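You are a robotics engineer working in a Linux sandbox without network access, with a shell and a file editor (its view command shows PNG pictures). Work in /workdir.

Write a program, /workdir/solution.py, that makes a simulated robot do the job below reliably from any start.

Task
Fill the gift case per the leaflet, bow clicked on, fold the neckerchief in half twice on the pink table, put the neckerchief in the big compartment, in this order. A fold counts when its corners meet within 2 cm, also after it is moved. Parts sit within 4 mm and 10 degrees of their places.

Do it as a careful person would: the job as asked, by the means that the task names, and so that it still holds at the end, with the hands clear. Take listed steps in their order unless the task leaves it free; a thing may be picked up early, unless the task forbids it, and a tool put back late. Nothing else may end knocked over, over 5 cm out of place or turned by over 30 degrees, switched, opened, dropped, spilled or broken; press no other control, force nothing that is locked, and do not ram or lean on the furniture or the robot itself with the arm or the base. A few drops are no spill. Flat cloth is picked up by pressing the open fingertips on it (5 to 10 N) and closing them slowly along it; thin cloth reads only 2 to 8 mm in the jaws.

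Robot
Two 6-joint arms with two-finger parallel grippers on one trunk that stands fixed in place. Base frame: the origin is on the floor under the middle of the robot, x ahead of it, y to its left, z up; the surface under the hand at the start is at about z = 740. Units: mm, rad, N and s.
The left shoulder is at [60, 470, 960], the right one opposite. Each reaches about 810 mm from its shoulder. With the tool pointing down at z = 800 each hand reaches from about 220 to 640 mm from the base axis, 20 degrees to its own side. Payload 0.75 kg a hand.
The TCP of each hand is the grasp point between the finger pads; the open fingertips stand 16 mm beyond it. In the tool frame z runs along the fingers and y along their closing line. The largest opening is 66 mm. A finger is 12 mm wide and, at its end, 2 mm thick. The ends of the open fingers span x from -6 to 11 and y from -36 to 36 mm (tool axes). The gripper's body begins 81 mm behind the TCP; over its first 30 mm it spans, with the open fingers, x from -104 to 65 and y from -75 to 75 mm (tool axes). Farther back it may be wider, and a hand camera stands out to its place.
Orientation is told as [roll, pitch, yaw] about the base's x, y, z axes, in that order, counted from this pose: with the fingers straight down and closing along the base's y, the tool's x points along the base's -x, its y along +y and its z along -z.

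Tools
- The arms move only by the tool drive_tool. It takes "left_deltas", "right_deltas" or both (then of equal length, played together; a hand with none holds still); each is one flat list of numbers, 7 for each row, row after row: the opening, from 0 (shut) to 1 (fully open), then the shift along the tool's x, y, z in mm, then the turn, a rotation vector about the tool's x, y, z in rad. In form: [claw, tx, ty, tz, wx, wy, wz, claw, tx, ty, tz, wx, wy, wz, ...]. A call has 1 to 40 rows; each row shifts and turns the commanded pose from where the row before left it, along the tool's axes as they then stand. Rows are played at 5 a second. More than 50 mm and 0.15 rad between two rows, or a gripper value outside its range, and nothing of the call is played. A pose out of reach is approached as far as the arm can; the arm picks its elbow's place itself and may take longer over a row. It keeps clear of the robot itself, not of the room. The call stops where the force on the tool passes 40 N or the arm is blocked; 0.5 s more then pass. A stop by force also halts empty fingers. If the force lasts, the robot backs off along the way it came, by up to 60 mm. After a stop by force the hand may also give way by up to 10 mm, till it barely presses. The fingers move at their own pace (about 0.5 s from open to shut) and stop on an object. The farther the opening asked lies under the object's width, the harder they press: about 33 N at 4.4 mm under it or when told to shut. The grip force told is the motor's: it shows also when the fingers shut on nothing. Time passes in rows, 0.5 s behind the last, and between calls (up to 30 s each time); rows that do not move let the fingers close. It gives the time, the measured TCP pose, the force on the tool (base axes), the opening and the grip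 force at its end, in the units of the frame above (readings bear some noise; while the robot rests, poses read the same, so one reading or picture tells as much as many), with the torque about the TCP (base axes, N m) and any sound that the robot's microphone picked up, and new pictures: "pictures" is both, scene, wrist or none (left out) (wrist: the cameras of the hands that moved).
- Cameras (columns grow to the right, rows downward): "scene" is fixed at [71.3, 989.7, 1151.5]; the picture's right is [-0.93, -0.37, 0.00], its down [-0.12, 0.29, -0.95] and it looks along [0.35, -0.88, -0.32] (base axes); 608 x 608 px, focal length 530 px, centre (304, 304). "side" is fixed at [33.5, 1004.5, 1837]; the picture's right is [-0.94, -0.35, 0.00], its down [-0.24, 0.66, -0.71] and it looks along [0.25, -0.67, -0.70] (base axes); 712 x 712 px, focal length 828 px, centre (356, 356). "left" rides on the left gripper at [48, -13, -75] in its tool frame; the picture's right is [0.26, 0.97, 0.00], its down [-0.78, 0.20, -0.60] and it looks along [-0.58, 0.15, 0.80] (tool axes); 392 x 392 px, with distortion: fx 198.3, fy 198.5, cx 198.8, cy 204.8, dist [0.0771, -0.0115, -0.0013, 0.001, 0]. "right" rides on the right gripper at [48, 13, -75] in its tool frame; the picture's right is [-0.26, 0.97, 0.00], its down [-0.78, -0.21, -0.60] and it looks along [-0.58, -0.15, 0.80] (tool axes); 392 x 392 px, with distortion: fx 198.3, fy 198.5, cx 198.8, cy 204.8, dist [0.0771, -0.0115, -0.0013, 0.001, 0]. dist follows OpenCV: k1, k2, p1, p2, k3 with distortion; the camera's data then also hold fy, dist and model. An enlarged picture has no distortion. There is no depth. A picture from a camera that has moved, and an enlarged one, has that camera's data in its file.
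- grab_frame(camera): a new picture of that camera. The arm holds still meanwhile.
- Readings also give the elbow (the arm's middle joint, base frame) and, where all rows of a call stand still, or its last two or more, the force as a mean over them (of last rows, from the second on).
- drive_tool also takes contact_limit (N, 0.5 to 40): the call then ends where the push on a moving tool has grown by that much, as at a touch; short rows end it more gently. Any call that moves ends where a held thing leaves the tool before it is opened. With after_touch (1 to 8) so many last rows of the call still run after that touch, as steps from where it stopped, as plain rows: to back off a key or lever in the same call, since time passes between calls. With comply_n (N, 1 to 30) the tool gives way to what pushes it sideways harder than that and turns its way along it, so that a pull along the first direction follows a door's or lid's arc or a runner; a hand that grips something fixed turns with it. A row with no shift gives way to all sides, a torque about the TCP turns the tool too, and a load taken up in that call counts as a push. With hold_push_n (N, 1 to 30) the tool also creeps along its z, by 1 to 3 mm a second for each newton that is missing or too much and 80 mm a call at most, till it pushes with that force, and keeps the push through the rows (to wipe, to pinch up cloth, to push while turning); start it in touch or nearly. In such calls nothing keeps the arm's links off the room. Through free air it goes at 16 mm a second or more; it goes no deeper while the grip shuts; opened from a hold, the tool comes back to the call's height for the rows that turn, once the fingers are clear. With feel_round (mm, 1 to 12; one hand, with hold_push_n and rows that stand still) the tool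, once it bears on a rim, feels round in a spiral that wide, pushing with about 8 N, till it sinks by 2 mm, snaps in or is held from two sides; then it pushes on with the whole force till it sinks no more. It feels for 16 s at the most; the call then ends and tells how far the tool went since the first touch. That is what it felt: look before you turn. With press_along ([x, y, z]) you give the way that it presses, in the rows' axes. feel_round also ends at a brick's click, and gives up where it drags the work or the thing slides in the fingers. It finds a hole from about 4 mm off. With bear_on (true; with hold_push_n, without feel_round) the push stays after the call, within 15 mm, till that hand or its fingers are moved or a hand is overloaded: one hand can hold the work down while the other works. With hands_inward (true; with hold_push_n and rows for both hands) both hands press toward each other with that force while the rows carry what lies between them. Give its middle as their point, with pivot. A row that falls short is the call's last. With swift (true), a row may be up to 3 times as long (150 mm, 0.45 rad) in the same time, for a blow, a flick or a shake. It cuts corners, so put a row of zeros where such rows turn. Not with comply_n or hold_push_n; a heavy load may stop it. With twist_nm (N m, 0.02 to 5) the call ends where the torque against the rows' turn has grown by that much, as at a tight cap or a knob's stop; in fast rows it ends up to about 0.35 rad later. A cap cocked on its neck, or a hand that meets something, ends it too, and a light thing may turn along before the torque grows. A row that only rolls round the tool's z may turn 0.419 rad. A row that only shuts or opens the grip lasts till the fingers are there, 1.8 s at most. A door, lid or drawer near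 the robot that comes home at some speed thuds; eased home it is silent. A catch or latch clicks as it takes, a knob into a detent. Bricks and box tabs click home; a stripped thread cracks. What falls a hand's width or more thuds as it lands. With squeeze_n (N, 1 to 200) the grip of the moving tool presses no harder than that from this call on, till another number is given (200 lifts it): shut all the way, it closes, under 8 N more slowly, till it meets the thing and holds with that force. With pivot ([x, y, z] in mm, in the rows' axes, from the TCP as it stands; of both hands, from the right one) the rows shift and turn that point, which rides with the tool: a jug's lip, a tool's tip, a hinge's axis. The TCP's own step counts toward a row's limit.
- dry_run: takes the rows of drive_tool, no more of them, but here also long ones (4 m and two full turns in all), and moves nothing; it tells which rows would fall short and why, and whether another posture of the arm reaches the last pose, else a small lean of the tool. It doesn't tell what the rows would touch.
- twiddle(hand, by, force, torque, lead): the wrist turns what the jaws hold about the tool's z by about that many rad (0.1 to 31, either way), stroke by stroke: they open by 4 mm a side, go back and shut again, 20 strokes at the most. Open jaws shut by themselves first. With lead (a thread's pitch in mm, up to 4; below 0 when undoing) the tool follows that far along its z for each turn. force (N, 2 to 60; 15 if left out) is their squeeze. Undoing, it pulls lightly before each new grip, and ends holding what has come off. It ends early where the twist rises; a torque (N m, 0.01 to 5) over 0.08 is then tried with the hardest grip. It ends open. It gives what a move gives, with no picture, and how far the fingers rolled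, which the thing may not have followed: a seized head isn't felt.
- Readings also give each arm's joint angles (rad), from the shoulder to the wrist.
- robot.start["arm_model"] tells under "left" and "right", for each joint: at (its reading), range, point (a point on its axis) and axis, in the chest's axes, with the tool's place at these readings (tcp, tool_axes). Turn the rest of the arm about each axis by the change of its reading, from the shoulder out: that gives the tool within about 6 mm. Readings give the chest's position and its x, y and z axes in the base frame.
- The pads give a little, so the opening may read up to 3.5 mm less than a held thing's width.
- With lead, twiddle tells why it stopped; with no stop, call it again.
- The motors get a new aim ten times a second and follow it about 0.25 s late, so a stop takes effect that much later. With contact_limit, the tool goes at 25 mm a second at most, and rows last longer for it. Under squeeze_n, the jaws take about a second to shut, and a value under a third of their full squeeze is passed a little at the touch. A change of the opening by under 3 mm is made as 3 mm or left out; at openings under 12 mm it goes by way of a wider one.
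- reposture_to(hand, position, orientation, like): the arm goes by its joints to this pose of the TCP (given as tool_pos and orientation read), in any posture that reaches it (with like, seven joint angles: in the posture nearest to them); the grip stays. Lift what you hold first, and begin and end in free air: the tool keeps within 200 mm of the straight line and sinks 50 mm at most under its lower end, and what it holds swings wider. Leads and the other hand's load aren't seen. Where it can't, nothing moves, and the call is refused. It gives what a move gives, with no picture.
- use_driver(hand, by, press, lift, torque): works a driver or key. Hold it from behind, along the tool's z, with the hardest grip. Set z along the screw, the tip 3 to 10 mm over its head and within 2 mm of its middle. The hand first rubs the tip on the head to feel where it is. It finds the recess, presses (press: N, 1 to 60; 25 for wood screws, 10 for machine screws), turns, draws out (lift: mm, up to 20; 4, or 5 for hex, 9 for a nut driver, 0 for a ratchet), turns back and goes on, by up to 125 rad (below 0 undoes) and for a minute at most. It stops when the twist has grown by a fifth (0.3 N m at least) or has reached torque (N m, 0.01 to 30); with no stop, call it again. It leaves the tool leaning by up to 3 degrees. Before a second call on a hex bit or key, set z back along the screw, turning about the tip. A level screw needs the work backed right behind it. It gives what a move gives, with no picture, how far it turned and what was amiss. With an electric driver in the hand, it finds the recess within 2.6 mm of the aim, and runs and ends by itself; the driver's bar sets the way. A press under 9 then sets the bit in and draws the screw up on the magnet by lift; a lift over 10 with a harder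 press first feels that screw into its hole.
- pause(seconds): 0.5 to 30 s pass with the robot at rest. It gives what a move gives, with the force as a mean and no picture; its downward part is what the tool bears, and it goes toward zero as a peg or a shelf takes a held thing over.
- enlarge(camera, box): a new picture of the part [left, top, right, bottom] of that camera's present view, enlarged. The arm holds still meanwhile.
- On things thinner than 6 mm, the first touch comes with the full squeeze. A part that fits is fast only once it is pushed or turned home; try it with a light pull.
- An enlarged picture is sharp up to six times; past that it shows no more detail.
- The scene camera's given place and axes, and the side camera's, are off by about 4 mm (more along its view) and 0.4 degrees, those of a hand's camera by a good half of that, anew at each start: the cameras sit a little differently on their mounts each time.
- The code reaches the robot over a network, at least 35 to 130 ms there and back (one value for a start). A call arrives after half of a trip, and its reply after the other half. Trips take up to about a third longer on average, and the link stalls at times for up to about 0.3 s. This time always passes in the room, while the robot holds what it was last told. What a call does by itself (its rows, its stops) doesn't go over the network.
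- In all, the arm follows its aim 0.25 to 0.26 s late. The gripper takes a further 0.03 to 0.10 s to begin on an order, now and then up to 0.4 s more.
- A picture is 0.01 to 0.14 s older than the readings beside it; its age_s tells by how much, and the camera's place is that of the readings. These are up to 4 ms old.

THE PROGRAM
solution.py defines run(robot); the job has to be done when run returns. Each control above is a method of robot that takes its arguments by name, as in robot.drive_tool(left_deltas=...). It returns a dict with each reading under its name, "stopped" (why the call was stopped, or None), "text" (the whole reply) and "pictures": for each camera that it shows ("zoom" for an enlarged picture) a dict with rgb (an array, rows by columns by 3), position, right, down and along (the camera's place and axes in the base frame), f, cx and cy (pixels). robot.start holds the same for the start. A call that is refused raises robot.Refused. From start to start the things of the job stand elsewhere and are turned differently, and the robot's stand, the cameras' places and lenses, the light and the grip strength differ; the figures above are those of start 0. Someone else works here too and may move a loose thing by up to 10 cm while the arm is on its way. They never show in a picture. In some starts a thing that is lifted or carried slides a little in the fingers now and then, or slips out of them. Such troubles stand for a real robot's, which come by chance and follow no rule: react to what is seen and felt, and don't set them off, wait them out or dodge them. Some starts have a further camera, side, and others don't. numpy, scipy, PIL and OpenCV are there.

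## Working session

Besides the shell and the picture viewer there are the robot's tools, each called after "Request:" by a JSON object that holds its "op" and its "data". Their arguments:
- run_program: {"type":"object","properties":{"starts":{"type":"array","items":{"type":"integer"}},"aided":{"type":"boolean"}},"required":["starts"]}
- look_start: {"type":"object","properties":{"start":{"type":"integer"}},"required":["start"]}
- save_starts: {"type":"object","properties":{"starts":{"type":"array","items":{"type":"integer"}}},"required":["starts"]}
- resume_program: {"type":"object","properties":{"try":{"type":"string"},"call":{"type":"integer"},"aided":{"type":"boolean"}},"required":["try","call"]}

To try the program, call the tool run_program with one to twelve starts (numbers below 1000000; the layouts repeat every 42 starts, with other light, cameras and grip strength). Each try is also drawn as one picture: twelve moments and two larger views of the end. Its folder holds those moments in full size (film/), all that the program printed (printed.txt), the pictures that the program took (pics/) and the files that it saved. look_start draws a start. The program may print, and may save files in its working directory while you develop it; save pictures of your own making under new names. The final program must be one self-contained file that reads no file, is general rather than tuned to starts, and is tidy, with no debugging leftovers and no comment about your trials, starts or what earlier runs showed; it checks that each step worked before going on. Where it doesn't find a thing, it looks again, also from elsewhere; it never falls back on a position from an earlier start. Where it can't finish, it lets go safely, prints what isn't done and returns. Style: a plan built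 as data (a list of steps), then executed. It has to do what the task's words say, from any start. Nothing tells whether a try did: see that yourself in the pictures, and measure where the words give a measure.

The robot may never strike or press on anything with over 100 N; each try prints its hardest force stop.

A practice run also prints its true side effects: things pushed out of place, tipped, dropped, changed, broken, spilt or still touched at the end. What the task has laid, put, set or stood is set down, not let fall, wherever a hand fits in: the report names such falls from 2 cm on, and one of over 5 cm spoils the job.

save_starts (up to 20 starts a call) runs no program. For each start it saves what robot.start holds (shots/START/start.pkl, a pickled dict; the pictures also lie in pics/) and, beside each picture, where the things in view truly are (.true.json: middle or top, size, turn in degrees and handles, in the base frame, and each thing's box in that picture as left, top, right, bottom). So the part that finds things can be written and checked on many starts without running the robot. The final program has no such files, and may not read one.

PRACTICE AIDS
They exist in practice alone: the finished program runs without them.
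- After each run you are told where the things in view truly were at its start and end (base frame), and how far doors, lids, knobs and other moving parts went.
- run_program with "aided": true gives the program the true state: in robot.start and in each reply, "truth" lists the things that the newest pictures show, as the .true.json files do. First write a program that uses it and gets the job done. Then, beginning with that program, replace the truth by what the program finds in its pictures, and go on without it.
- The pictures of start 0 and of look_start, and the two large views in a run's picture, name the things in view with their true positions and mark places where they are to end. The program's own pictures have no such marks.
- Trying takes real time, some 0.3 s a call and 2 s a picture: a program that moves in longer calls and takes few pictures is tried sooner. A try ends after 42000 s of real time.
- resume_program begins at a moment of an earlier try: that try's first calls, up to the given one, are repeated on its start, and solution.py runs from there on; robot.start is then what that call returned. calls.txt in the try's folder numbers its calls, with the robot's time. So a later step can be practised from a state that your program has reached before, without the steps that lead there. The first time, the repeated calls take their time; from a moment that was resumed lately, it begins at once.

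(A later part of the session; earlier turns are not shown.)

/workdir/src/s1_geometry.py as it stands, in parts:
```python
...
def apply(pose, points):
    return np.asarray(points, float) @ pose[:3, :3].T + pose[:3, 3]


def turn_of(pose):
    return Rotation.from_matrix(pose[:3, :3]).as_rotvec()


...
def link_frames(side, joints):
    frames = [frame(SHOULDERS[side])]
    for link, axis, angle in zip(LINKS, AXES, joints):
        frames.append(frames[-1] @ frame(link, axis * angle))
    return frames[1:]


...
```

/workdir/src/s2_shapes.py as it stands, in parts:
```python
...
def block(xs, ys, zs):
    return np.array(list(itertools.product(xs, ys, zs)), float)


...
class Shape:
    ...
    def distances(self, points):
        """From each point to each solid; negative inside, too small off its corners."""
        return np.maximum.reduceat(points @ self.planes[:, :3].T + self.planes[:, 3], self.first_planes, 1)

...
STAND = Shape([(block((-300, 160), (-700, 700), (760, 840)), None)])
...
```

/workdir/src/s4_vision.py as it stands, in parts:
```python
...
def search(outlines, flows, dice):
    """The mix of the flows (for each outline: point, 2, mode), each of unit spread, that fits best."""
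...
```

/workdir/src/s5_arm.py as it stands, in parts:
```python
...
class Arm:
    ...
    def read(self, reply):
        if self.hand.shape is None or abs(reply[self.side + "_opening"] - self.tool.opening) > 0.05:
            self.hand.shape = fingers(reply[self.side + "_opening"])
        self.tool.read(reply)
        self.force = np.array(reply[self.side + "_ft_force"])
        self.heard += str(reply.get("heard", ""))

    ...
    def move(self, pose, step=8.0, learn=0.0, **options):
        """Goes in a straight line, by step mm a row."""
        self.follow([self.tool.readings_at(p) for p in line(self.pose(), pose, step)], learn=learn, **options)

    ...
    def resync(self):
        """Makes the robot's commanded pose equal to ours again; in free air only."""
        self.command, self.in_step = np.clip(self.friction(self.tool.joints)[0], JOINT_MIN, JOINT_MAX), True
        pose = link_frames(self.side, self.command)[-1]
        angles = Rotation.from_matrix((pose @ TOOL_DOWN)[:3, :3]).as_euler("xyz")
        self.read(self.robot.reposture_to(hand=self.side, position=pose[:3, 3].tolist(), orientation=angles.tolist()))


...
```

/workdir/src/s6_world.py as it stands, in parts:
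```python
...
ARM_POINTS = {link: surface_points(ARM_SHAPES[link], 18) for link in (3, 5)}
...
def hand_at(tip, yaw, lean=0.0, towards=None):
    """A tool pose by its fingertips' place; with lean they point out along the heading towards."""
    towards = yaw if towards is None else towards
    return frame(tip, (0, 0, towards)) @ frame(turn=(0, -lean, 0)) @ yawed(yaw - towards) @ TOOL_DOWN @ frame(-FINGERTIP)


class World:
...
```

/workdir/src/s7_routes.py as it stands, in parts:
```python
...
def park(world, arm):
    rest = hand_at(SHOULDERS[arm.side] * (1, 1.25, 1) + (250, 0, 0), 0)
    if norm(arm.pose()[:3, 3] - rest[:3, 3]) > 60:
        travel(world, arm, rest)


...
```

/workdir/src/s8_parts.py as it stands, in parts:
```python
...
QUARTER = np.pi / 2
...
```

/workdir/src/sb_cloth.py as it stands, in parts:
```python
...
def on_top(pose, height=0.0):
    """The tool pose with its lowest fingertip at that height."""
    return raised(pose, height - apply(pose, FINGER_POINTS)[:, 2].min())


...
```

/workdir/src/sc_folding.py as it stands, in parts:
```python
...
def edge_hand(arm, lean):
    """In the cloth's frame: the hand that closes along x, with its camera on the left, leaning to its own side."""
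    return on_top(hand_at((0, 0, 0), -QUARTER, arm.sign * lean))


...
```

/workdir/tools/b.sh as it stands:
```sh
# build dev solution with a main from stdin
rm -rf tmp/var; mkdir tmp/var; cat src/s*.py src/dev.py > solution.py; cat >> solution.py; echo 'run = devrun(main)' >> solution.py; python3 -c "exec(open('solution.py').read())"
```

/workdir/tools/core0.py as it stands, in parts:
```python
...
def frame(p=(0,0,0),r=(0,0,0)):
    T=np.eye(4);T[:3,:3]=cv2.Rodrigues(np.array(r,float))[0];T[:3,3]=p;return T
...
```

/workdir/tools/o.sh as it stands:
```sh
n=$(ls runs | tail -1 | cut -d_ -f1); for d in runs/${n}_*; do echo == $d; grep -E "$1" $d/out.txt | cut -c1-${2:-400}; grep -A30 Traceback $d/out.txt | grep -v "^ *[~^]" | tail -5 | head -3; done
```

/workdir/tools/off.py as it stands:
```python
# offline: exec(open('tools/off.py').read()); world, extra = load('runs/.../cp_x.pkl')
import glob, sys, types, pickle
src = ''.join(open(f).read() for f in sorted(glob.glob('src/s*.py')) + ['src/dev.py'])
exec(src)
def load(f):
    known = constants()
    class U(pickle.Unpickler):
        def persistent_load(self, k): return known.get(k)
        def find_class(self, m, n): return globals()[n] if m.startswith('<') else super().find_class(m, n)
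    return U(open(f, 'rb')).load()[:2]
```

```bash
cd /workdir && cat > tmp/l.py <<'E'
import pickle,sys,numpy as np
np.set_printoptions(precision=2,suppress=True,linewidth=200)
d,a,b=sys.argv[1],float(sys.argv[2]),float(sys.argv[3])
L=pickle.load(open(f'runs/{d}/log.pkl','rb'))
for i,(n,k,r) in enumerate(L):
    if a<=r.get('time_s',-1)<=b and n not in('grab_frame','enlarge'):
        s=[x for x in('left','right') if x+'_deltas' in k or k.get('hand')==x]
        print(i,n,r['time_s'],[len(k.get(x+'_deltas',[]))//7 for x in s],r['stopped'])
        for x in s: print('    ',x,r[x+'_tool_pos'],r[x+'_orientation'],r[x+'_opening'],r[x+'_ft_force'],r[x+'_joint angles'])
E
python3 tmp/l.py 066_start5 118 130; python3 tmp/l.py 066_start17 139 146;  python3 tmp/l.py 066_start17 190 196; python3 tmp/l.py 066_start9 252 262; python3 tmp/l.py 066_start18 264 275; grep -n "STAND\b" src/s2_shapes.py; sed -n '/^class Tool/,/^def /p' src/s3_belief.py
```

```text
68 drive_tool 118.3 [3] None
     left [268.7, -164.4, 787.6] [0.061, -0.437, -1.632] 33.8 [-0.7, -0.2, 1.1] [1.22, 1.103, 0.0, 0.716, 0.143, 0.902, -0.464]
69 drive_tool 119.7 [4] None
     left [266.1, -160.5, 763.1] [0.079, -0.409, -1.639] 33.8 [-2.1, 5.1, 1.0] [1.229, 1.136, 0.0, 0.728, 0.11, 0.874, -0.449]
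70 drive_tool 120.6 [2] None
     left [267.6, -164.4, 767.0] [0.085, -0.424, -1.641] 33.8 [-2.5, 7.7, 0.8] [1.229, 1.138, 0.0, 0.716, 0.112, 0.869, -0.447]
71 drive_tool 122.2 [5] None
     left [267.6, -165.2, 757.5] [0.089, -0.433, -1.641] 33.8 [0.6, -0.1, 1.7] [1.23, 1.15, 0.0, 0.724, 0.113, 0.838, -0.449]
72 drive_tool 123.8 [5] None
     left [267.5, -165.1, 757.1] [0.087, -0.435, -1.634] 33.8 [-1.0, 4.9, 13.7] [1.23, 1.148, 0.0, 0.73, 0.113, 0.833, -0.443]
73 drive_tool 127.2 [14, 14] None
     left [263.5, -166.9, 758.4] [0.246, -0.417, -1.719] 1.7 [1.1, -8.1, 3.3] [1.278, 1.114, 0.0, 0.81, -0.077, 0.744, -0.346]
     right [282.5, -475.6, 755.4] [0.166, 0.017, -1.606] 1.7 [2.1, 0.4, 4.5] [-0.042, 0.192, 0.0, 2.7, 0.234, 0.084, 1.333]
80 drive_tool 139.8 [3] None
     left [259.2, -163.3, 768.2] [0.049, -0.408, -1.59] 33.6 [1.3, -1.5, 0.3] [1.239, 1.136, 0.0, 0.709, 0.117, 0.901, -0.396]
81 drive_tool 141.6 [5] None
     left [260.2, -166.0, 759.3] [0.054, -0.419, -1.583] 33.6 [-1.4, 1.9, 1.7] [1.241, 1.157, 0.0, 0.698, 0.113, 0.876, -0.387]
82 drive_tool 142.9 [5] None
     left [260.2, -165.7, 758.6] [0.054, -0.42, -1.583] 33.6 [-0.4, 2.4, 10.9] [1.241, 1.155, 0.0, 0.705, 0.112, 0.869, -0.386]
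83 drive_tool 143.8 [1] None
     left [263.7, -164.8, 758.6] [0.049, -0.421, -1.566] 43.4 [0.4, -2.6, 8.7] [1.234, 1.155, 0.0, 0.703, 0.113, 0.871, -0.377]
107 drive_tool 190.2 [5] None
     left [263.4, -166.4, 758.7] [0.052, -0.433, -1.597] 33.6 [1.1, -1.6, 14.1] [1.23, 1.159, 0.0, 0.703, 0.133, 0.862, -0.421]
108 drive_tool 193.5 [14, 14] None
     left [263.9, -166.6, 759.1] [0.206, -0.414, -1.662] 0.0 [1.3, -6.7, 5.8] [1.272, 1.126, 0.0, 0.777, -0.056, 0.784, -0.316]
     right [277.1, -470.4, 758.6] [0.182, -0.01, -1.504] 1.8 [1.1, 0.1, 6.4] [-0.005, 0.166, 0.0, 2.731, 0.066, 0.063, 1.431]
146 drive_tool 252.8 [2] None
     left [262.9, -168.5, 766.7] [0.081, -0.442, -1.634] 38.4 [-1.8, 5.2, 1.3] [1.236, 1.138, 0.0, 0.719, 0.12, 0.85, -0.44]
147 drive_tool 253.9 [2] None
     left [263.0, -170.7, 768.4] [0.086, -0.454, -1.633] 38.4 [3.1, -9.9, -2.1] [1.237, 1.134, 0.0, 0.724, 0.122, 0.833, -0.44]
148 drive_tool 255.1 [3] None
     left [262.2, -167.5, 765.1] [0.082, -0.442, -1.633] 38.4 [1.2, -1.5, 1.0] [1.237, 1.134, 0.0, 0.735, 0.119, 0.838, -0.438]
149 drive_tool 256.7 [5] None
     left [264.4, -170.6, 759.8] [0.09, -0.452, -1.633] 38.4 [-2.4, 8.4, 1.7] [1.237, 1.154, 0.0, 0.716, 0.113, 0.824, -0.435]
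150 drive_tool 258.1 [5] None
     left [259.7, -171.9, 759.4] [0.061, -0.462, -1.623] 38.4 [0.2, 0.2, 12.3] [1.236, 1.155, 0.0, 0.717, 0.15, 0.822, -0.45]
151 drive_tool 258.9 [1] None
     left [257.3, -172.6, 759.4] [0.058, -0.463, -1.623] 48.0 [0.2, -1.8, 12.8] [1.239, 1.155, 0.0, 0.717, 0.154, 0.824, -0.45]
152 drive_tool 259.7 [15] None
     left [257.3, -172.6, 759.4] [0.058, -0.463, -1.623] 48.0 [0.1, -1.9, 14.3] [1.239, 1.155, 0.0, 0.717, 0.154, 0.824, -0.45]
161 drive_tool 265.1 [9, 9] None
     left [356.4, -135.1, 855.3] [0.014, -0.487, -1.646] 1.7 [-0.2, -1.4, 0.4] [1.04, 1.094, 0.0, 0.52, 0.286, 1.126, -0.674]
     right [353.5, -255.7, 851.8] [-0.021, -0.042, -1.602] 1.8 [-2.3, -1.7, 1.4] [0.642, 0.258, 0.0, 1.969, -0.024, 0.955, 2.257]
166 drive_tool 268.0 [9, 9] None
     left [403.9, -132.8, 816.2] [0.157, -0.616, -1.808] 1.7 [6.0, -9.5, -2.8] [0.958, 1.136, 0.0, 0.618, 0.433, 0.885, -0.991]
     right [396.3, -251.9, 813.6] [-0.735, -0.002, -1.697] 1.8 [-3.7, -1.8, 1.4] [0.405, 0.808, 0.0, 1.333, 0.347, 1.656, 2.014]
167 drive_tool 270.0 [7, 7] None
     left [415.7, -131.7, 782.5] [0.276, -0.705, -1.88] 1.7 [6.3, -7.1, -3.1] [0.939, 1.134, 0.0, 0.791, 0.616, 0.637, -1.234]
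     right [413.5, -251.8, 784.5] [-0.726, -0.001, -1.69] 1.8 [-3.8, -1.2, 1.3] [0.396, 0.911, 0.0, 1.232, 0.333, 1.651, 1.998]
168 drive_tool 271.2 [3, 3] None
     left [416.7, -133.0, 773.9] [0.287, -0.717, -1.89] 1.7 [-0.3, 0.4, 1.4] [0.937, 1.154, 0.0, 0.785, 0.651, 0.616, -1.272]
     right [414.7, -252.7, 774.8] [-0.726, -0.001, -1.69] 1.8 [-4.2, -0.7, 1.7] [0.393, 0.935, 0.0, 1.222, 0.332, 1.639, 1.993]
169 drive_tool 272.3 [2, 2] None
     left [416.8, -132.9, 772.5] [0.286, -0.719, -1.886] 15.7 [0.8, -2.5, 0.4] [0.937, 1.155, 0.0, 0.789, 0.654, 0.611, -1.274]
     right [414.9, -253.2, 774.4] [-0.726, -0.001, -1.69] 15.8 [-5.2, -1.9, 1.5] [0.393, 0.935, 0.0, 1.222, 0.332, 1.639, 1.991]
170 drive_tool 274.9 [10, 10] None
     left [415.1, -117.7, 792.6] [0.286, -0.721, -1.89] 15.7 [4.8, -6.5, -2.3] [0.922, 1.051, 0.0, 0.934, 0.707, 0.588, -1.344]
     right [429.8, -256.8, 793.7] [-0.731, -0.001, -1.693] 15.8 [-4.5, -1.4, 1.2] [0.374, 0.941, 0.0, 1.138, 0.326, 1.721, 2.004]
133:STAND = Shape([(block((-300, 160), (-700, 700), (760, 840)), None)])
class Tool:
    """Where a hand truly is: its joint readings, corrected for their offsets and a displaced mount."""
    WOBBLE = (0.5, 0.5, 0.4, 0.0025, 0.0025, 0.002)

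    def __init__(self, belief, side):
        self.belief, self.side = belief, side
        self.offsets = belief.add([0.03, 0.025, 0.025, 0.04, 0.04, 0.04])
        self.mount = Node(belief, None, frame(SHOULDERS[side]), (9, 9, 5, 0.008, 0.008, 0))
        self.wobble = belief.add(self.WOBBLE)
        self.joints, self.opening = np.zeros(6), FULL_OPENING

    def read(self, reply):
        pose = frame(reply[self.side + "_tool_pos"],
                     Rotation.from_euler("xyz", reply[self.side + "_orientation"]).as_rotvec()) @ TOOL_DOWN
        joints = joints_for(self.side, pose)
        self.belief.fade(self.wobble, self.WOBBLE, 0.8 * np.exp(-norm(joints - self.joints) / 0.7))
        self.joints, self.opening = joints, reply[self.side + "_opening"]

    def errors(self):
        """The corrections at the arm's foot, in its joints and at its tip."""
        mean = self.belief.mean
        return (self.mount.local() @ frame(-SHOULDERS[self.side]), mean[self.offsets],
                frame(*mean[self.wobble].reshape(2, 3)))

    def frames(self):
        foot, offsets, tip = self.errors()
        frames = [foot @ f for f in link_frames(self.side, self.joints + offsets)]
        return frames[:-1] + [frames[-1] @ tip]

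    def pose(self):
        return self.frames()[-1]

    def motions(self):
        frames, motions = self.frames(), self.mount.motions()
        motions[:, self.offsets] = twists(*joint_axes(frames))
        motions[:, self.wobble] = free_twists(frames[-1][:3, :3], frames[-1][:3, 3])
        return motions

    def feel_height(self, point, surprise):
        """Takes in that this point of the hand is so much higher than was believed."""
        self.belief.measure(np.r_[UP, np.cross(point, UP)] @ self.motions(), surprise, 0.7)

    def readings_at(self, pose):
        """What the joints read when the hand truly is at pose."""
        foot, offsets, tip = self.errors()
        return joints_for(self.side, inv(foot) @ pose @ inv(tip)) - offsets
```

```bash
cd /workdir && python3 - <<'E'
import pickle,numpy as np,glob
np.set_printoptions(precision=3,suppress=True,linewidth=200)
for d,ids in(('066_start17',(82,83,84)),('066_start9',(150,151,152))):
    L=pickle.load(open(f'runs/{d}/log.pkl','rb'))
    for i in ids:
        n,k,r=L[i]; print(d,i,[l for l in r['text'].split('\n') if ':' not in l[:22] or 'reach' in l]); print(np.reshape(k['left_deltas'],(-1,7))[:6])
import collections,re
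C=collections.Counter()
for f in sorted(glob.glob('runs/*/log.pkl')):
    try:L=pickle.load(open(f,'rb'))
    except Exception: continue
    for n,k,r in L:
        for l in r.get('text','').split('\n'):
            if 'reach' in l or 'measured one' in l: C[re.sub(r'[-0-9.]+','#',l)[:330]]+=1
for k,v in C.most_common(12):print(v,k)
E
```

```text
066_start17 82 ["left hand out of reach, approached as far as the arm can: row 4 (row 4: the arm would meet the robot's body; short by 4.0 mm and 0.0 rad)", "left joints allow a turn about the tool's z of: [0.0, 0.0]"]
[[ 0.515  1.145 -0.192 -0.327  0.001  0.005 -0.003]
 [ 0.515  8.305 -2.127  7.966  0.006  0.02  -0.001]
 [ 0.515  4.626 -1.022  4.379  0.003  0.011 -0.001]
 [ 0.515  4.562 -1.001  4.384  0.003  0.011 -0.001]
 [ 0.515 -0.     0.     0.    -0.    -0.     0.   ]]
066_start17 83 ["left joints allow a turn about the tool's z of: [0.0, 0.0]"]
[[0.661 0.    0.    0.    0.    0.    0.   ]]
066_start17 84 ["left joints allow a turn about the tool's z of: [2.618, -3.316]"]
[[  0.661 -17.521   5.318 -22.392  -0.014  -0.039  -0.013]
 [  0.661  -4.139   0.285  -8.686  -0.001  -0.001   0.   ]
 [  0.661  -3.165   0.322  -7.102   0.      0.     -0.001]
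 [  0.661  -3.304   0.355  -7.188  -0.     -0.      0.   ]
 [  0.661  -6.486   1.147  -9.25   -0.003  -0.009   0.001]
 [  0.661  -4.429   0.636  -7.904  -0.001  -0.003   0.   ]]
066_start9 150 ["left hand out of reach, approached as far as the arm can: row 4 (row 4: the arm would meet the robot's body; short by 3.0 mm and 0.0 rad)", "left joints allow a turn about the tool's z of: [0.0, 0.0]"]
[[ 0.576 -0.764 -6.053  0.101  0.028 -0.004 -0.023]
 [ 0.576  8.822 -2.284  7.682  0.006  0.019 -0.002]
 [ 0.576  5.252 -1.608  4.242  0.005  0.013 -0.001]
 [ 0.576  4.789 -1.409  4.26   0.004  0.011 -0.001]
 [ 0.576 -0.    -0.     0.     0.    -0.    -0.   ]]
066_start9 151 ["left joints allow a turn about the tool's z of: [0.0, 0.0]"]
[[0.733 0.    0.    0.    0.    0.    0.   ]]
066_start9 152 ["left hand out of reach, approached as far as the arm can: row 1 (row 1: the arm would meet the robot's body; short by 33.0 mm and 0.052 rad)", "left joints allow a turn about the tool's z of: [0.0, 0.0]"]
[[  0.733 -25.402  -3.732 -21.751  -0.028  -0.052   0.008]
 [  0.733  -4.405   1.104  -8.436  -0.001  -0.001  -0.001]
 [  0.733  -3.49    0.639  -6.858  -0.001   0.     -0.001]
 [  0.733  -3.492   0.645  -6.857  -0.001   0.     -0.001]
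 [  0.733  -5.637   1.26   -8.117  -0.002  -0.005  -0.   ]
 [  0.733  -6.22    1.428  -8.478  -0.003  -0.007  -0.   ]]Traceback (most recent call last):
  File "<stdin>", line 12, in <module>
ValueError: too many values to unpack (expected 3)
```

```bash
cd /workdir && cat > tmp/dry.py <<'E'
def main(robot):
    import re
    world = World(robot)
    for a in world.arms.values(): a.resync()
    arm = world.arms['left']
    park(world, world.arms['right'])
    home = frame((330, -165, 860)) @ edge_hand(arm, 0.55)
    arm.move(home, 30); arm.resync()
    cmd = link_frames('left', arm.command)[-1]
    def row(a, b, o):
        d = inv(a) @ b
        return [o / 66, *d[:3, 3], *turn_of(d)]
    for yaw in (0, 0.22, -0.15):
      for lean in (0.45, 0.6):
        for z in (740, 720):
            out = []
            for tilt in (-0.1, 0, 0.1, 0.17):
                for o in (0, 38):
                    P = [frame((x, -165, z), (0, 0, yaw)) @ frame(turn=(0, -tilt, 0)) @ edge_hand(arm, lean) for x in (290, 180)]
                    t = robot.dry_run(left_deltas=row(cmd, P[0], o) + row(P[0], P[1], o))['text']
                    m = re.search(r'row (\d): ([^;]*); short by ([0-9.]+)', t)
                    out.append((m[1], m[2][-4:], 180 + float(m[3])) if m else t[:100])
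            print(yaw, lean, z, out)
E
cat tmp/dry.py | sh tools/b.sh
```

```text
(no output)
```

Request:
{"op": "run_program", "data": {"starts": [0], "aided": true}}

```text
start 0: the program ran to its end; ended at 23 s after 101 calls; force stops 0; side effects: none; picture: runs/067_start0/film.png
truly, at the start (base frame, mm): long divider middle [478.0, 289.0, 759.0], turned 167.0 degrees; short divider middle [285.0, 333.0, 765.0], turned -90.0 degrees; short divider middle [285.0, 297.0, 765.0], turned -90.0 degrees; short divider middle [285.0, 261.0, 765.0], turned -90.0 degrees; greeting card middle [285.0, 369.0, 767.0], turned 0.0 degrees; soap box middle [436.0, 408.0, 779.0], turned 125.0 degrees; rose water bottle middle [622.0, 142.0, 785.0], turned 11.0 degrees; amber oil bottle middle [340.0, 460.0, 785.0], turned 117.0 degrees; incense box middle [641.0, 432.0, 779.0], turned -112.0 degrees; red bow middle [688.0, 268.0, 752.0], turned 171.0 degrees; neckerchief middle [443.0, -317.0, 740.0], its own corners [[266.0, -155.0, 740.0], [281.0, -494.0, 740.0], [620.0, -479.0, 740.0], [605.0, -140.0, 740.0]], 100% lying open; pink table top [580.0, -70.0, 740.0], turned -90.0 degrees; big compartment top [447.0, 45.0, 746.0], turned -90.0 degrees; gift case middle [415.0, 45.0, 765.0], turned -90.0 degrees
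truly, at the end (base frame, mm): long divider middle [478.0, 289.0, 759.0], turned 167.0 degrees; short divider middle [285.0, 333.0, 765.0], turned -90.0 degrees; short divider middle [285.0, 297.0, 765.0], turned -90.0 degrees; short divider middle [285.0, 261.0, 765.0], turned -90.0 degrees; greeting card middle [285.0, 369.0, 767.0], turned 0.0 degrees; soap box middle [436.0, 408.0, 779.0], turned 125.0 degrees; rose water bottle middle [622.0, 142.0, 785.0], turned 11.0 degrees; amber oil bottle middle [340.0, 460.0, 785.0], turned 117.0 degrees; incense box middle [641.0, 432.0, 779.0], turned -112.0 degrees; red bow middle [688.0, 268.0, 752.0], turned 171.0 degrees; neckerchief middle [443.0, -317.0, 740.0], its own corners [[266.0, -155.0, 740.0], [281.0, -494.0, 740.0], [620.0, -479.0, 740.0], [605.0, -140.0, 740.0]], 100% lying open; big compartment top [447.0, 45.0, 746.0], turned -90.0 degrees; gift case middle [415.0, 45.0, 765.0], turned -90.0 degrees
```

```bash
cd /workdir && sh tools/o.sh . 400
```

```text
== runs/067_start0
0 0.45 740 [('1', 'der)', 192.0), ('1', 'der)', 192.0), ('2', 'body', 255.0), ('2', 'body', 255.0), ('2', 'body', 263.0), ('2', 'body', 263.0), ('2', 'body', 271.0), ('2', 'body', 271.0)]
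0 0.45 720 [('1', 'der)', 211.0), ('1', 'der)', 211.0), ('1', 'der)', 187.0), ('1', 'der)', 187.0), ('2', 'body', 266.0), ('2', 'body', 266.0), ('2', 'body', 274.0), ('2', 'body', 274.0)]
0 0.6 740 [('2', 'body', 247.0), ('2', 'body', 247.0), ('2', 'body', 255.0), ('2', 'body', 255.0), ('2', 'body', 263.0), ('2', 'body', 263.0), ('2', 'body', 271.0), ('2', 'body', 271.0)]
0 0.6 720 [('2', 'body', 247.0), ('2', 'body', 247.0), ('2', 'body', 255.0), ('2', 'body', 255.0), ('2', 'body', 266.0), ('2', 'body', 266.0), ('2', 'body', 272.0), ('2', 'body', 272.0)]
0.22 0.45 740 [('2', 'body', 255.0), ('2', 'body', 255.0), ('2', 'body', 264.0), ('2', 'body', 264.0), ('2', 'body', 274.0), ('2', 'body', 274.0), ('2', 'body', 280.0), ('2', 'body', 280.0)]
0.22 0.45 720 [('2', 'body', 257.0), ('2', 'body', 257.0), ('2', 'body', 266.0), ('2', 'body', 266.0), ('2', 'body', 276.0), ('2', 'body', 276.0), ('2', 'body', 282.0), ('2', 'body', 282.0)]
0.22 0.6 740 [('2', 'body', 258.0), ('2', 'body', 258.0), ('2', 'body', 268.0), ('2', 'body', 268.0), ('2', 'body', 276.0), ('2', 'body', 276.0), ('2', 'body', 282.0), ('2', 'body', 282.0)]
0.22 0.6 720 [('2', 'body', 260.0), ('2', 'body', 260.0), ('2', 'body', 269.0), ('2', 'body', 269.0), ('2', 'body', 277.0), ('2', 'body', 277.0), ('2', 'body', 284.0), ('2', 'body', 284.0)]
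-0.15 0.45 740 [('1', 'der)', 226.0), ('1', 'der)', 226.0), ('1', 'der)', 189.0), ('1', 'der)', 189.0), ('2', 'body', 260.0), ('2', 'body', 260.0), ('2', 'body', 266.0), ('2', 'body', 266.0)]
-0.15 0.45 720 [('1', 'der)', 238.0), ('1', 'der)', 238.0), ('1', 'der)', 207.0), ('1', 'der)', 207.0), ('2', 'body', 261.0), ('2', 'body', 261.0), ('2', 'body', 269.0), ('2', 'body', 269.0)]
-0.15 0.6 740 [('2', 'body', 241.0), ('2', 'body', 241.0), ('2', 'body', 250.0), ('2', 'body', 250.0), ('2', 'body', 256.0), ('2', 'body', 256.0), ('2', 'body', 263.0), ('2', 'body', 263.0)]
-0.15 0.6 720 [('2', 'body', 241.0), ('2', 'body', 241.0), ('2', 'body', 250.0), ('2', 'body', 250.0), ('2', 'body', 258.0), ('2', 'body', 258.0), ('2', 'body', 266.0), ('2', 'body', 266.0)]
real 22.72892189025879 cpu 0.633213837
```

```bash
cd /workdir && cat > tmp/fit.py <<'E'
exec(open('tools/off.py').read())
import ast
D=[]
for l in open('runs/067_start0/out.txt'):
    if '[' in l:
        yaw,lean,z=map(float,l.split('[')[0].split()); o=ast.literal_eval(l[l.index('['):])[::2]
        for tilt,(r,w,x) in zip((-0.1,0,0.1,0.17),o):
            if w=='body': D.append(frame((x,-165,z),(0,0,yaw))@frame(turn=(0,-tilt,0))@on_top(hand_at((0,0,0),-QUARTER,lean)))
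R=[]
for x0,x1,z0,z1 in itertools.product((-20,-15,-10,-5,0),(0,5,10,15,20),(-81,-70,-60),(-70,-81,-90,-100,-111)):
    P=block((x0,x1),(-75,75),np.linspace(z0,z1,4)); g=np.array([STAND.distances(apply(p,P)).min() for p in D]); R.append((np.ptp(g),g.min(),g.max(),x0,x1,z0,z1))
for r in sorted(R)[:6]:print(np.round(r,1))
g=np.array([STAND.distances(apply(p,ARM_POINTS[5])).min() for p in D]);print(g.min(),g.max())
E
python3 tmp/fit.py; sed -n 128,152p src/s2_shapes.py; grep -n "reaches(\|resync" src/s*.py
```

```text
[   4.2   16.7   20.9  -20.    20.   -70.  -100. ]
[   4.2   16.7   20.9  -20.    20.   -60.  -100. ]
[   4.4   16.7   21.1  -20.    15.   -70.  -100. ]
[   4.4   16.7   21.1  -20.    15.   -60.  -100. ]
[   5.1   16.9   21.9  -15.    15.   -70.  -100. ]
[   5.1   16.9   21.9  -15.    15.   -60.  -100. ]
8.851489740007821 15.0
LONG_RACK = Shape([(block((-110, 110), (-18, 18), (0, 18)), "rack")])
SHORT_RACK = Shape([(block((-34, 34), (-66, 66), (0, 18)), "rack")])
LEAFLET = Shape([(np.vstack([block((0, 5), (-210, 210), (0,)), block((122, 127), (-210, 210), (265,))]), "paper"),
                 (np.vstack([block((8, 193), (-170, 170), (0,)), block((118,), (-170, 170), (230,))]), None)])
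TABLE = Shape([(block((205, 955), (-900, 900), (TABLE_Z - 40, TABLE_Z)), "table")])
STAND = Shape([(block((-300, 160), (-700, 700), (760, 840)), None)])

# Each loose part's frame lies in its middle.
LONG_DIVIDER = Shape([(centred(199, 5, 38), "ply")]
                     + [(block((x - 5.4, x + 5.4), (2.5 * face, 6.5 * face), (-19, 9)), "wood")
                        for x in (-50, 0, 50) for face in (1, -1)])
SHORT_DIVIDER = Shape([(centred(53, 4, 38), "ply")])
CLOTH = sheet(340, 340)
CARD = Shape([(centred(50, 2, 42), "card")])
BOW = Shape([(turned([(8.1, -12), (8.1, 0)]), "red")]
            + [(petal([(3, 1.5), (12.5, -1.9), (16.5, -0.4), (19.2, 2.6), (17.8, 5), (13.4, 4.7)], 8.2, k), "red")
               for k in range(8)]
            + [(petal([(3, 0), (14.4, 0.4), (15.4, 9.6), (13.9, 13), (7.8, 14.8), (0, 9.8)], 0.6, k + 0.5), "red")
               for k in range(8)])

# The arm's bulk, by the link that carries it.
ARM_SHAPES = {1: Shape([(block((-35, 35), (-50, 50), (-120, 80)), None), (block((-20, 20), (-25, 25), (0, 300)), None)]),
              3: Shape([(block((-28, 28), (-48, 48), (-25, 110)), None), (block((-24, 24), (-30, 30), (110, 315)), None)]),
              5: Shape([(block((-33, 33), (-80, 80), (-102, -70)), None), (block((-28, 28), (-32, 32), (-205, -102)), None),
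                        (block((-118, -25), (-26, 26), (-148, -97)), None), (block((49, 70), (-25, 25), (-102, -76)), None)])}
src/s5_arm.py:38:    def reaches(self, pose, margin=0.03):
src/s5_arm.py:94:    def resync(self):
src/s7_routes.py:39:        if arm.reaches(frame(outwards * shift) @ pose):
src/s8_parts.py:104:        arm.resync()
src/s9_assembly.py:36:    if margin < 0.04 or not arm.reaches(raised(pose, lift)):
src/s9_assembly.py:287:    if not pulls or not arm.reaches(case @ grasp) or room.gap(apply(case @ grasp, finger_points(24))) < 4:
src/sb_cloth.py:91:        if arm.reaches(leaned, 0.07):
src/sb_cloth.py:162:            pinch.arm.resync()
src/sc_folding.py:26:        if pinch.arm.reaches(pinch.above(30), 0.1) and all(
```

```bash
cd /workdir && cat src/s8_parts.py; sed -n 1,60p src/s2_shapes.py
```

```text
# ---------------------------------------------------------------------------------------------
# The parts and how they are found
# ---------------------------------------------------------------------------------------------

QUARTER = np.pi / 2


def spins(count, span=2 * np.pi):
    return np.arange(count) * span / count


class Kind:
    """A sort of part.  It is held across its y axis, with the fingertips at one of the grips (x, z)."""

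    def __init__(self, name, shape, colour, symmetry, width, grips, squeeze, rocking=0.002):
        self.name, self.shape, self.colour, self.symmetry = name, shape, colour, symmetry
        self.width, self.grips, self.squeeze = width, grips, squeeze
        self.slip = np.array([1, 0.05 + 5 * rocking, 1, rocking, 0.025 + rocking, rocking])
        self.standing = frame((0, 0, -shape.low[2])), spins(36 // symmetry, 2 * np.pi / symmetry)


LONG = Kind("long divider", LONG_DIVIDER, "ply", 2, 5, [(22, 2)], 30)
SHORT = Kind("short divider", SHORT_DIVIDER, "ply", 2, 4, [(0, 2)], 30)
GREETING = Kind("greeting card", CARD, "card", 2, 2, [(0, 3)], 30)
SOAP = Kind("soap box", Shape([(centred(38, 38, 78), "green")]), "green", 4, 38, [(0, 15)], 12)
INCENSE = Kind("incense box", Shape([(centred(38, 38, 78), "blue")]), "blue", 4, 38, [(0, 15)], 12)
ROSE = Kind("rose water bottle", bottle("rose", "gold"), "rose", 24, 24.8, [(0, 25)], 25)
AMBER = Kind("amber oil bottle", bottle("amber", "black"), "amber", 24, 24.8, [(0, 25)], 25)
RIBBON = Kind("red bow", BOW, "red", 8, 38, [(0, -5)], 25, rocking=0.04)


# Fingertip places (ahead of the case, aside from it, height) and turns of the hand.
LOOKOUTS = ((-50, 40, 930, -0.2), (-120, -10, 865, -1.5), (40, 210, 980, -1.6), (50, 420, 990, -1.5),
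            (-130, 250, 920, -1.0), (-60, 260, 980, 0.4))


def look_round(world, arm):
    """Views of this arm's half of the table; the case and the fingers in them calibrate the arm."""
    sign, case, views = np.sign(SHOULDERS[arm.side][1]), world.case.pose(), []
    make_way(world, arm)
    arm.grip = FULL_OPENING
    for x, y, z, yaw in LOOKOUTS:
        travel(world, arm, within_reach(arm, hand_at((case[0, 3] + x, case[1, 3] + sign * y, z), sign * yaw)))
        view = world.picture(arm.side)
        world.track(world.case, [view], np.zeros(6))
        world.fit([view], arm.hand)
        views.append(view.keep())
    return views


def find_case(world):
    views = [world.first_views[name] for name in world.fixed_cameras + list(world.arms)]
    world.case = world.add("gift case", CASE)
    facing_leaflet = [(np.eye(4), np.radians(np.arange(-80, 81, 10)))]
    for _ in range(2):
        candidates = TableMap(views).find(CASE, ["cream", "wood"], facing_leaflet, 2)
        if world.identify(world.case, views[:-2], candidates * 3, on_table(20, 0.12)):
            return
        for arm in world.arms.values():
            park(world, arm)
        views = [world.picture(name) for name in world.fixed_cameras + list(world.arms)]
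    raise Trouble("the gift case is not to be seen")


def free_slots(world, part):
    """The rack slots that the part can stand in, as (rack, pose in it)."""
    row = (-54, -18, 18, 54)
    shape, offsets = {LONG: (LONG_RACK, [0]), SHORT: (SHORT_RACK, row), GREETING: (SHORT_RACK, row)}.get(part.kind, (0, ()))
    taken = [other.pose() for other in world.parts if other is not part and other in world.things]
    slots = [(rack, frame((0, y, FLOOR - part.shape.low[2]))) for rack in world.racks if rack.shape is shape for y in offsets]
    return [(rack, pose) for rack, pose in slots if all(norm((rack.pose() @ pose - other)[:3, 3]) > 15 for other in taken)]


def colour_share(world, views, part, pose):
    """How much of the part's colour shows where it would be seen at that pose."""
    seen = []
    for view in views:
        outline = Outline(view, part.shape, pose, world.scene(part) + view.arms, 60)
        if len(outline):
            inside = outline.pixels - 1.8 * outline.normals
            seen += list(view.chance(inside[None], part.kind.colour, "table")[0])
    return np.sum(seen) / (len(seen) + 10)


def find_part(world, part, table):
    """Searches the racks and the whole table top."""
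    kind = part.kind
    taken = [other.pose()[:3, 3] for other in world.parts if other is not part and other in world.things]
    racked = [rack.pose() @ pose for rack, pose in free_slots(world, part)]
    racked = [(colour_share(world, table.views, part, pose) - 0.2, pose) for pose in racked]
    if racked and world.identify(part, table.views, [max(racked, key=lambda entry: entry[0])], on_table(1, 0.01)):
        return True
    loose = [(score, pose) for score, pose in table.find(kind.shape, [kind.colour], [kind.standing])
             if all(norm(pose[:2, 3] - place[:2]) > 20 for place in taken)]
    if kind.symmetry in (4, 8):
        loose += [(score, pose @ yawed(np.pi / kind.symmetry)) for score, pose in loose[:1]]
    return world.identify(part, table.views, loose, on_table(5, 1.2 / kind.symmetry if kind.symmetry > 2 else 0.08))


def survey(world):
    for arm in world.arms.values():
        arm.resync()
    find_case(world)
    views = [world.first_views[name] for name in world.fixed_cameras]
    for side in ("right", "left"):
        views += look_round(world, world.arms[side])
    views[:len(world.fixed_cameras)] = [world.picture(name) for name in world.fixed_cameras]
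    take_stock(world, views)


def search_for_parts(world):
    """Looks round again for the parts that have gone missing."""
    for side in ("left", "right"):
        missing = [part for part in world.parts if part not in world.things]
        if missing:
            views = look_round(world, world.arms[side]) + [world.picture(name) for name in world.fixed_cameras]
            table = TableMap(views, world.scene()[2:])
            for part in missing:
                find_part(world, part, table)


def take_stock(world, views):
    table = TableMap(views, world.scene()[2:])
    for name, shape, colour, yaws, spread in (("leaflet", LEAFLET, "paper", np.radians(np.arange(-40, 41, 8)), 15),
                                              ("long rack", LONG_RACK, "rack", spins(18, np.pi), 6),
                                              ("short rack", SHORT_RACK, "rack", spins(18, np.pi), 6),
                                              ("neckerchief", CLOTH, "purple", spins(15, QUARTER), 8)):
        node = world.add(name, shape)
        if shape is CLOTH:
            world.cloth, node.layers = node, 1
        if not world.identify(node, views, table.find(shape, [colour], [(np.eye(4), yaws)]), on_table(spread, 0.08)):
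            note("MISSING", name)  # DEV
            continue
        if colour == "rack":
            world.racks.append(node)
        table = TableMap(views, world.scene()[2:])
        node.loosen(on_table(0.5, 0.003))
    for kind in (SOAP, INCENSE, ROSE, AMBER, RIBBON, SHORT, SHORT, SHORT, GREETING, LONG):
        part = world.add(kind.name, kind.shape)
        part.kind, part.place = kind, None
        world.parts.append(part)
        find_part(world, part, table)
    compare(world)  # DEV


# ---------------------------------------------------------------------------------------------
# What things look like
# ---------------------------------------------------------------------------------------------

# Mean and spread of (red over green, blue over green, brightness), as logarithms, in a picture
# that is balanced on the table top.
TABLE_RGB = np.array([195.0, 152.0, 143.0])
COLOURS = {
    "table": ((0.23, -0.055, -0.08), (0.04, 0.035, 0.2)),
    "wood": ((0.28, -0.19, -1.0), (0.075, 0.05, 0.27)),
    "cream": ((0.055, -0.125, 0.15), (0.035, 0.04, 0.2)),
    "gold": ((0.29, -0.7, -0.55), (0.08, 0.14, 0.35)),
    "rack": ((0.04, -0.01, -0.72), (0.06, 0.035, 0.35)),
    "ply": ((0.24, -0.34, -0.4), (0.05, 0.055, 0.4)),
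    "card": ((0.085, -0.1, -0.2), (0.05, 0.04, 0.3)),
    "black": ((0.09, -0.06, -1.28), (0.06, 0.04, 0.25)),
    "green": ((-0.22, -0.28, -0.6), (0.16, 0.08, 0.3)),
    "blue": ((-0.04, 0.32, -0.75), (0.14, 0.14, 0.3)),
    "rose": ((0.9, 0.25, -0.62), (0.2, 0.09, 0.25)),
    "amber": ((0.47, -0.92, -0.7), (0.1, 0.22, 0.25)),
    "red": ((1.08, 0.1, -0.95), (0.28, 0.08, 0.35)),
    "paper": ((0.05, -0.07, 0.18), (0.04, 0.045, 0.2)),
    "purple": ((0.31, 0.32, -0.2), (0.09, 0.2, 0.25)),
}
PALE = {"cream", "card", "paper"}


def block(xs, ys, zs):
    return np.array(list(itertools.product(xs, ys, zs)), float)


def wall(xs, ys, height, radius):
    """A block whose top and upright edges are rounded."""
    points = []
    for rise, swing in itertools.product(np.radians([0, 30, 60, 90]), np.radians([0, 45, 90])):
        dx, dy, dz = radius * (1 - np.array([np.cos(rise) * np.cos(swing), np.cos(rise) * np.sin(swing),
                                             np.sin(rise)]))
        points.append(block((xs[0] + dx, xs[1] - dx), (ys[0] + dy, ys[1] - dy), (0, height - dz)))
    return np.vstack(points)


def turned(profile, centre=(0, 0), sides=20):
    """A round solid from (radius, height) pairs."""
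    angles = np.arange(sides) * 2 * np.pi / sides
    return np.array([(centre[0] + r * np.cos(a), centre[1] + r * np.sin(a), z) for r, z in profile for a in angles])


class Shape:
    """A union of convex solids, each given as (corner points, colour name or None)."""

    def __init__(self, solids):
        self.points = np.vstack([points for points, _ in solids])
        self.colours = np.array([colour or "" for _, colour in solids], "U8")
        self.low, self.high = self.points.min(0), self.points.max(0)
        self.middle, self.radius = (self.low + self.high) / 2, norm(self.high - self.low) / 2
        planes, edges, self.first_planes, first_point = [], [], [], 0
        for solid, (points, _) in enumerate(solids):
            hull = ConvexHull(points)
```

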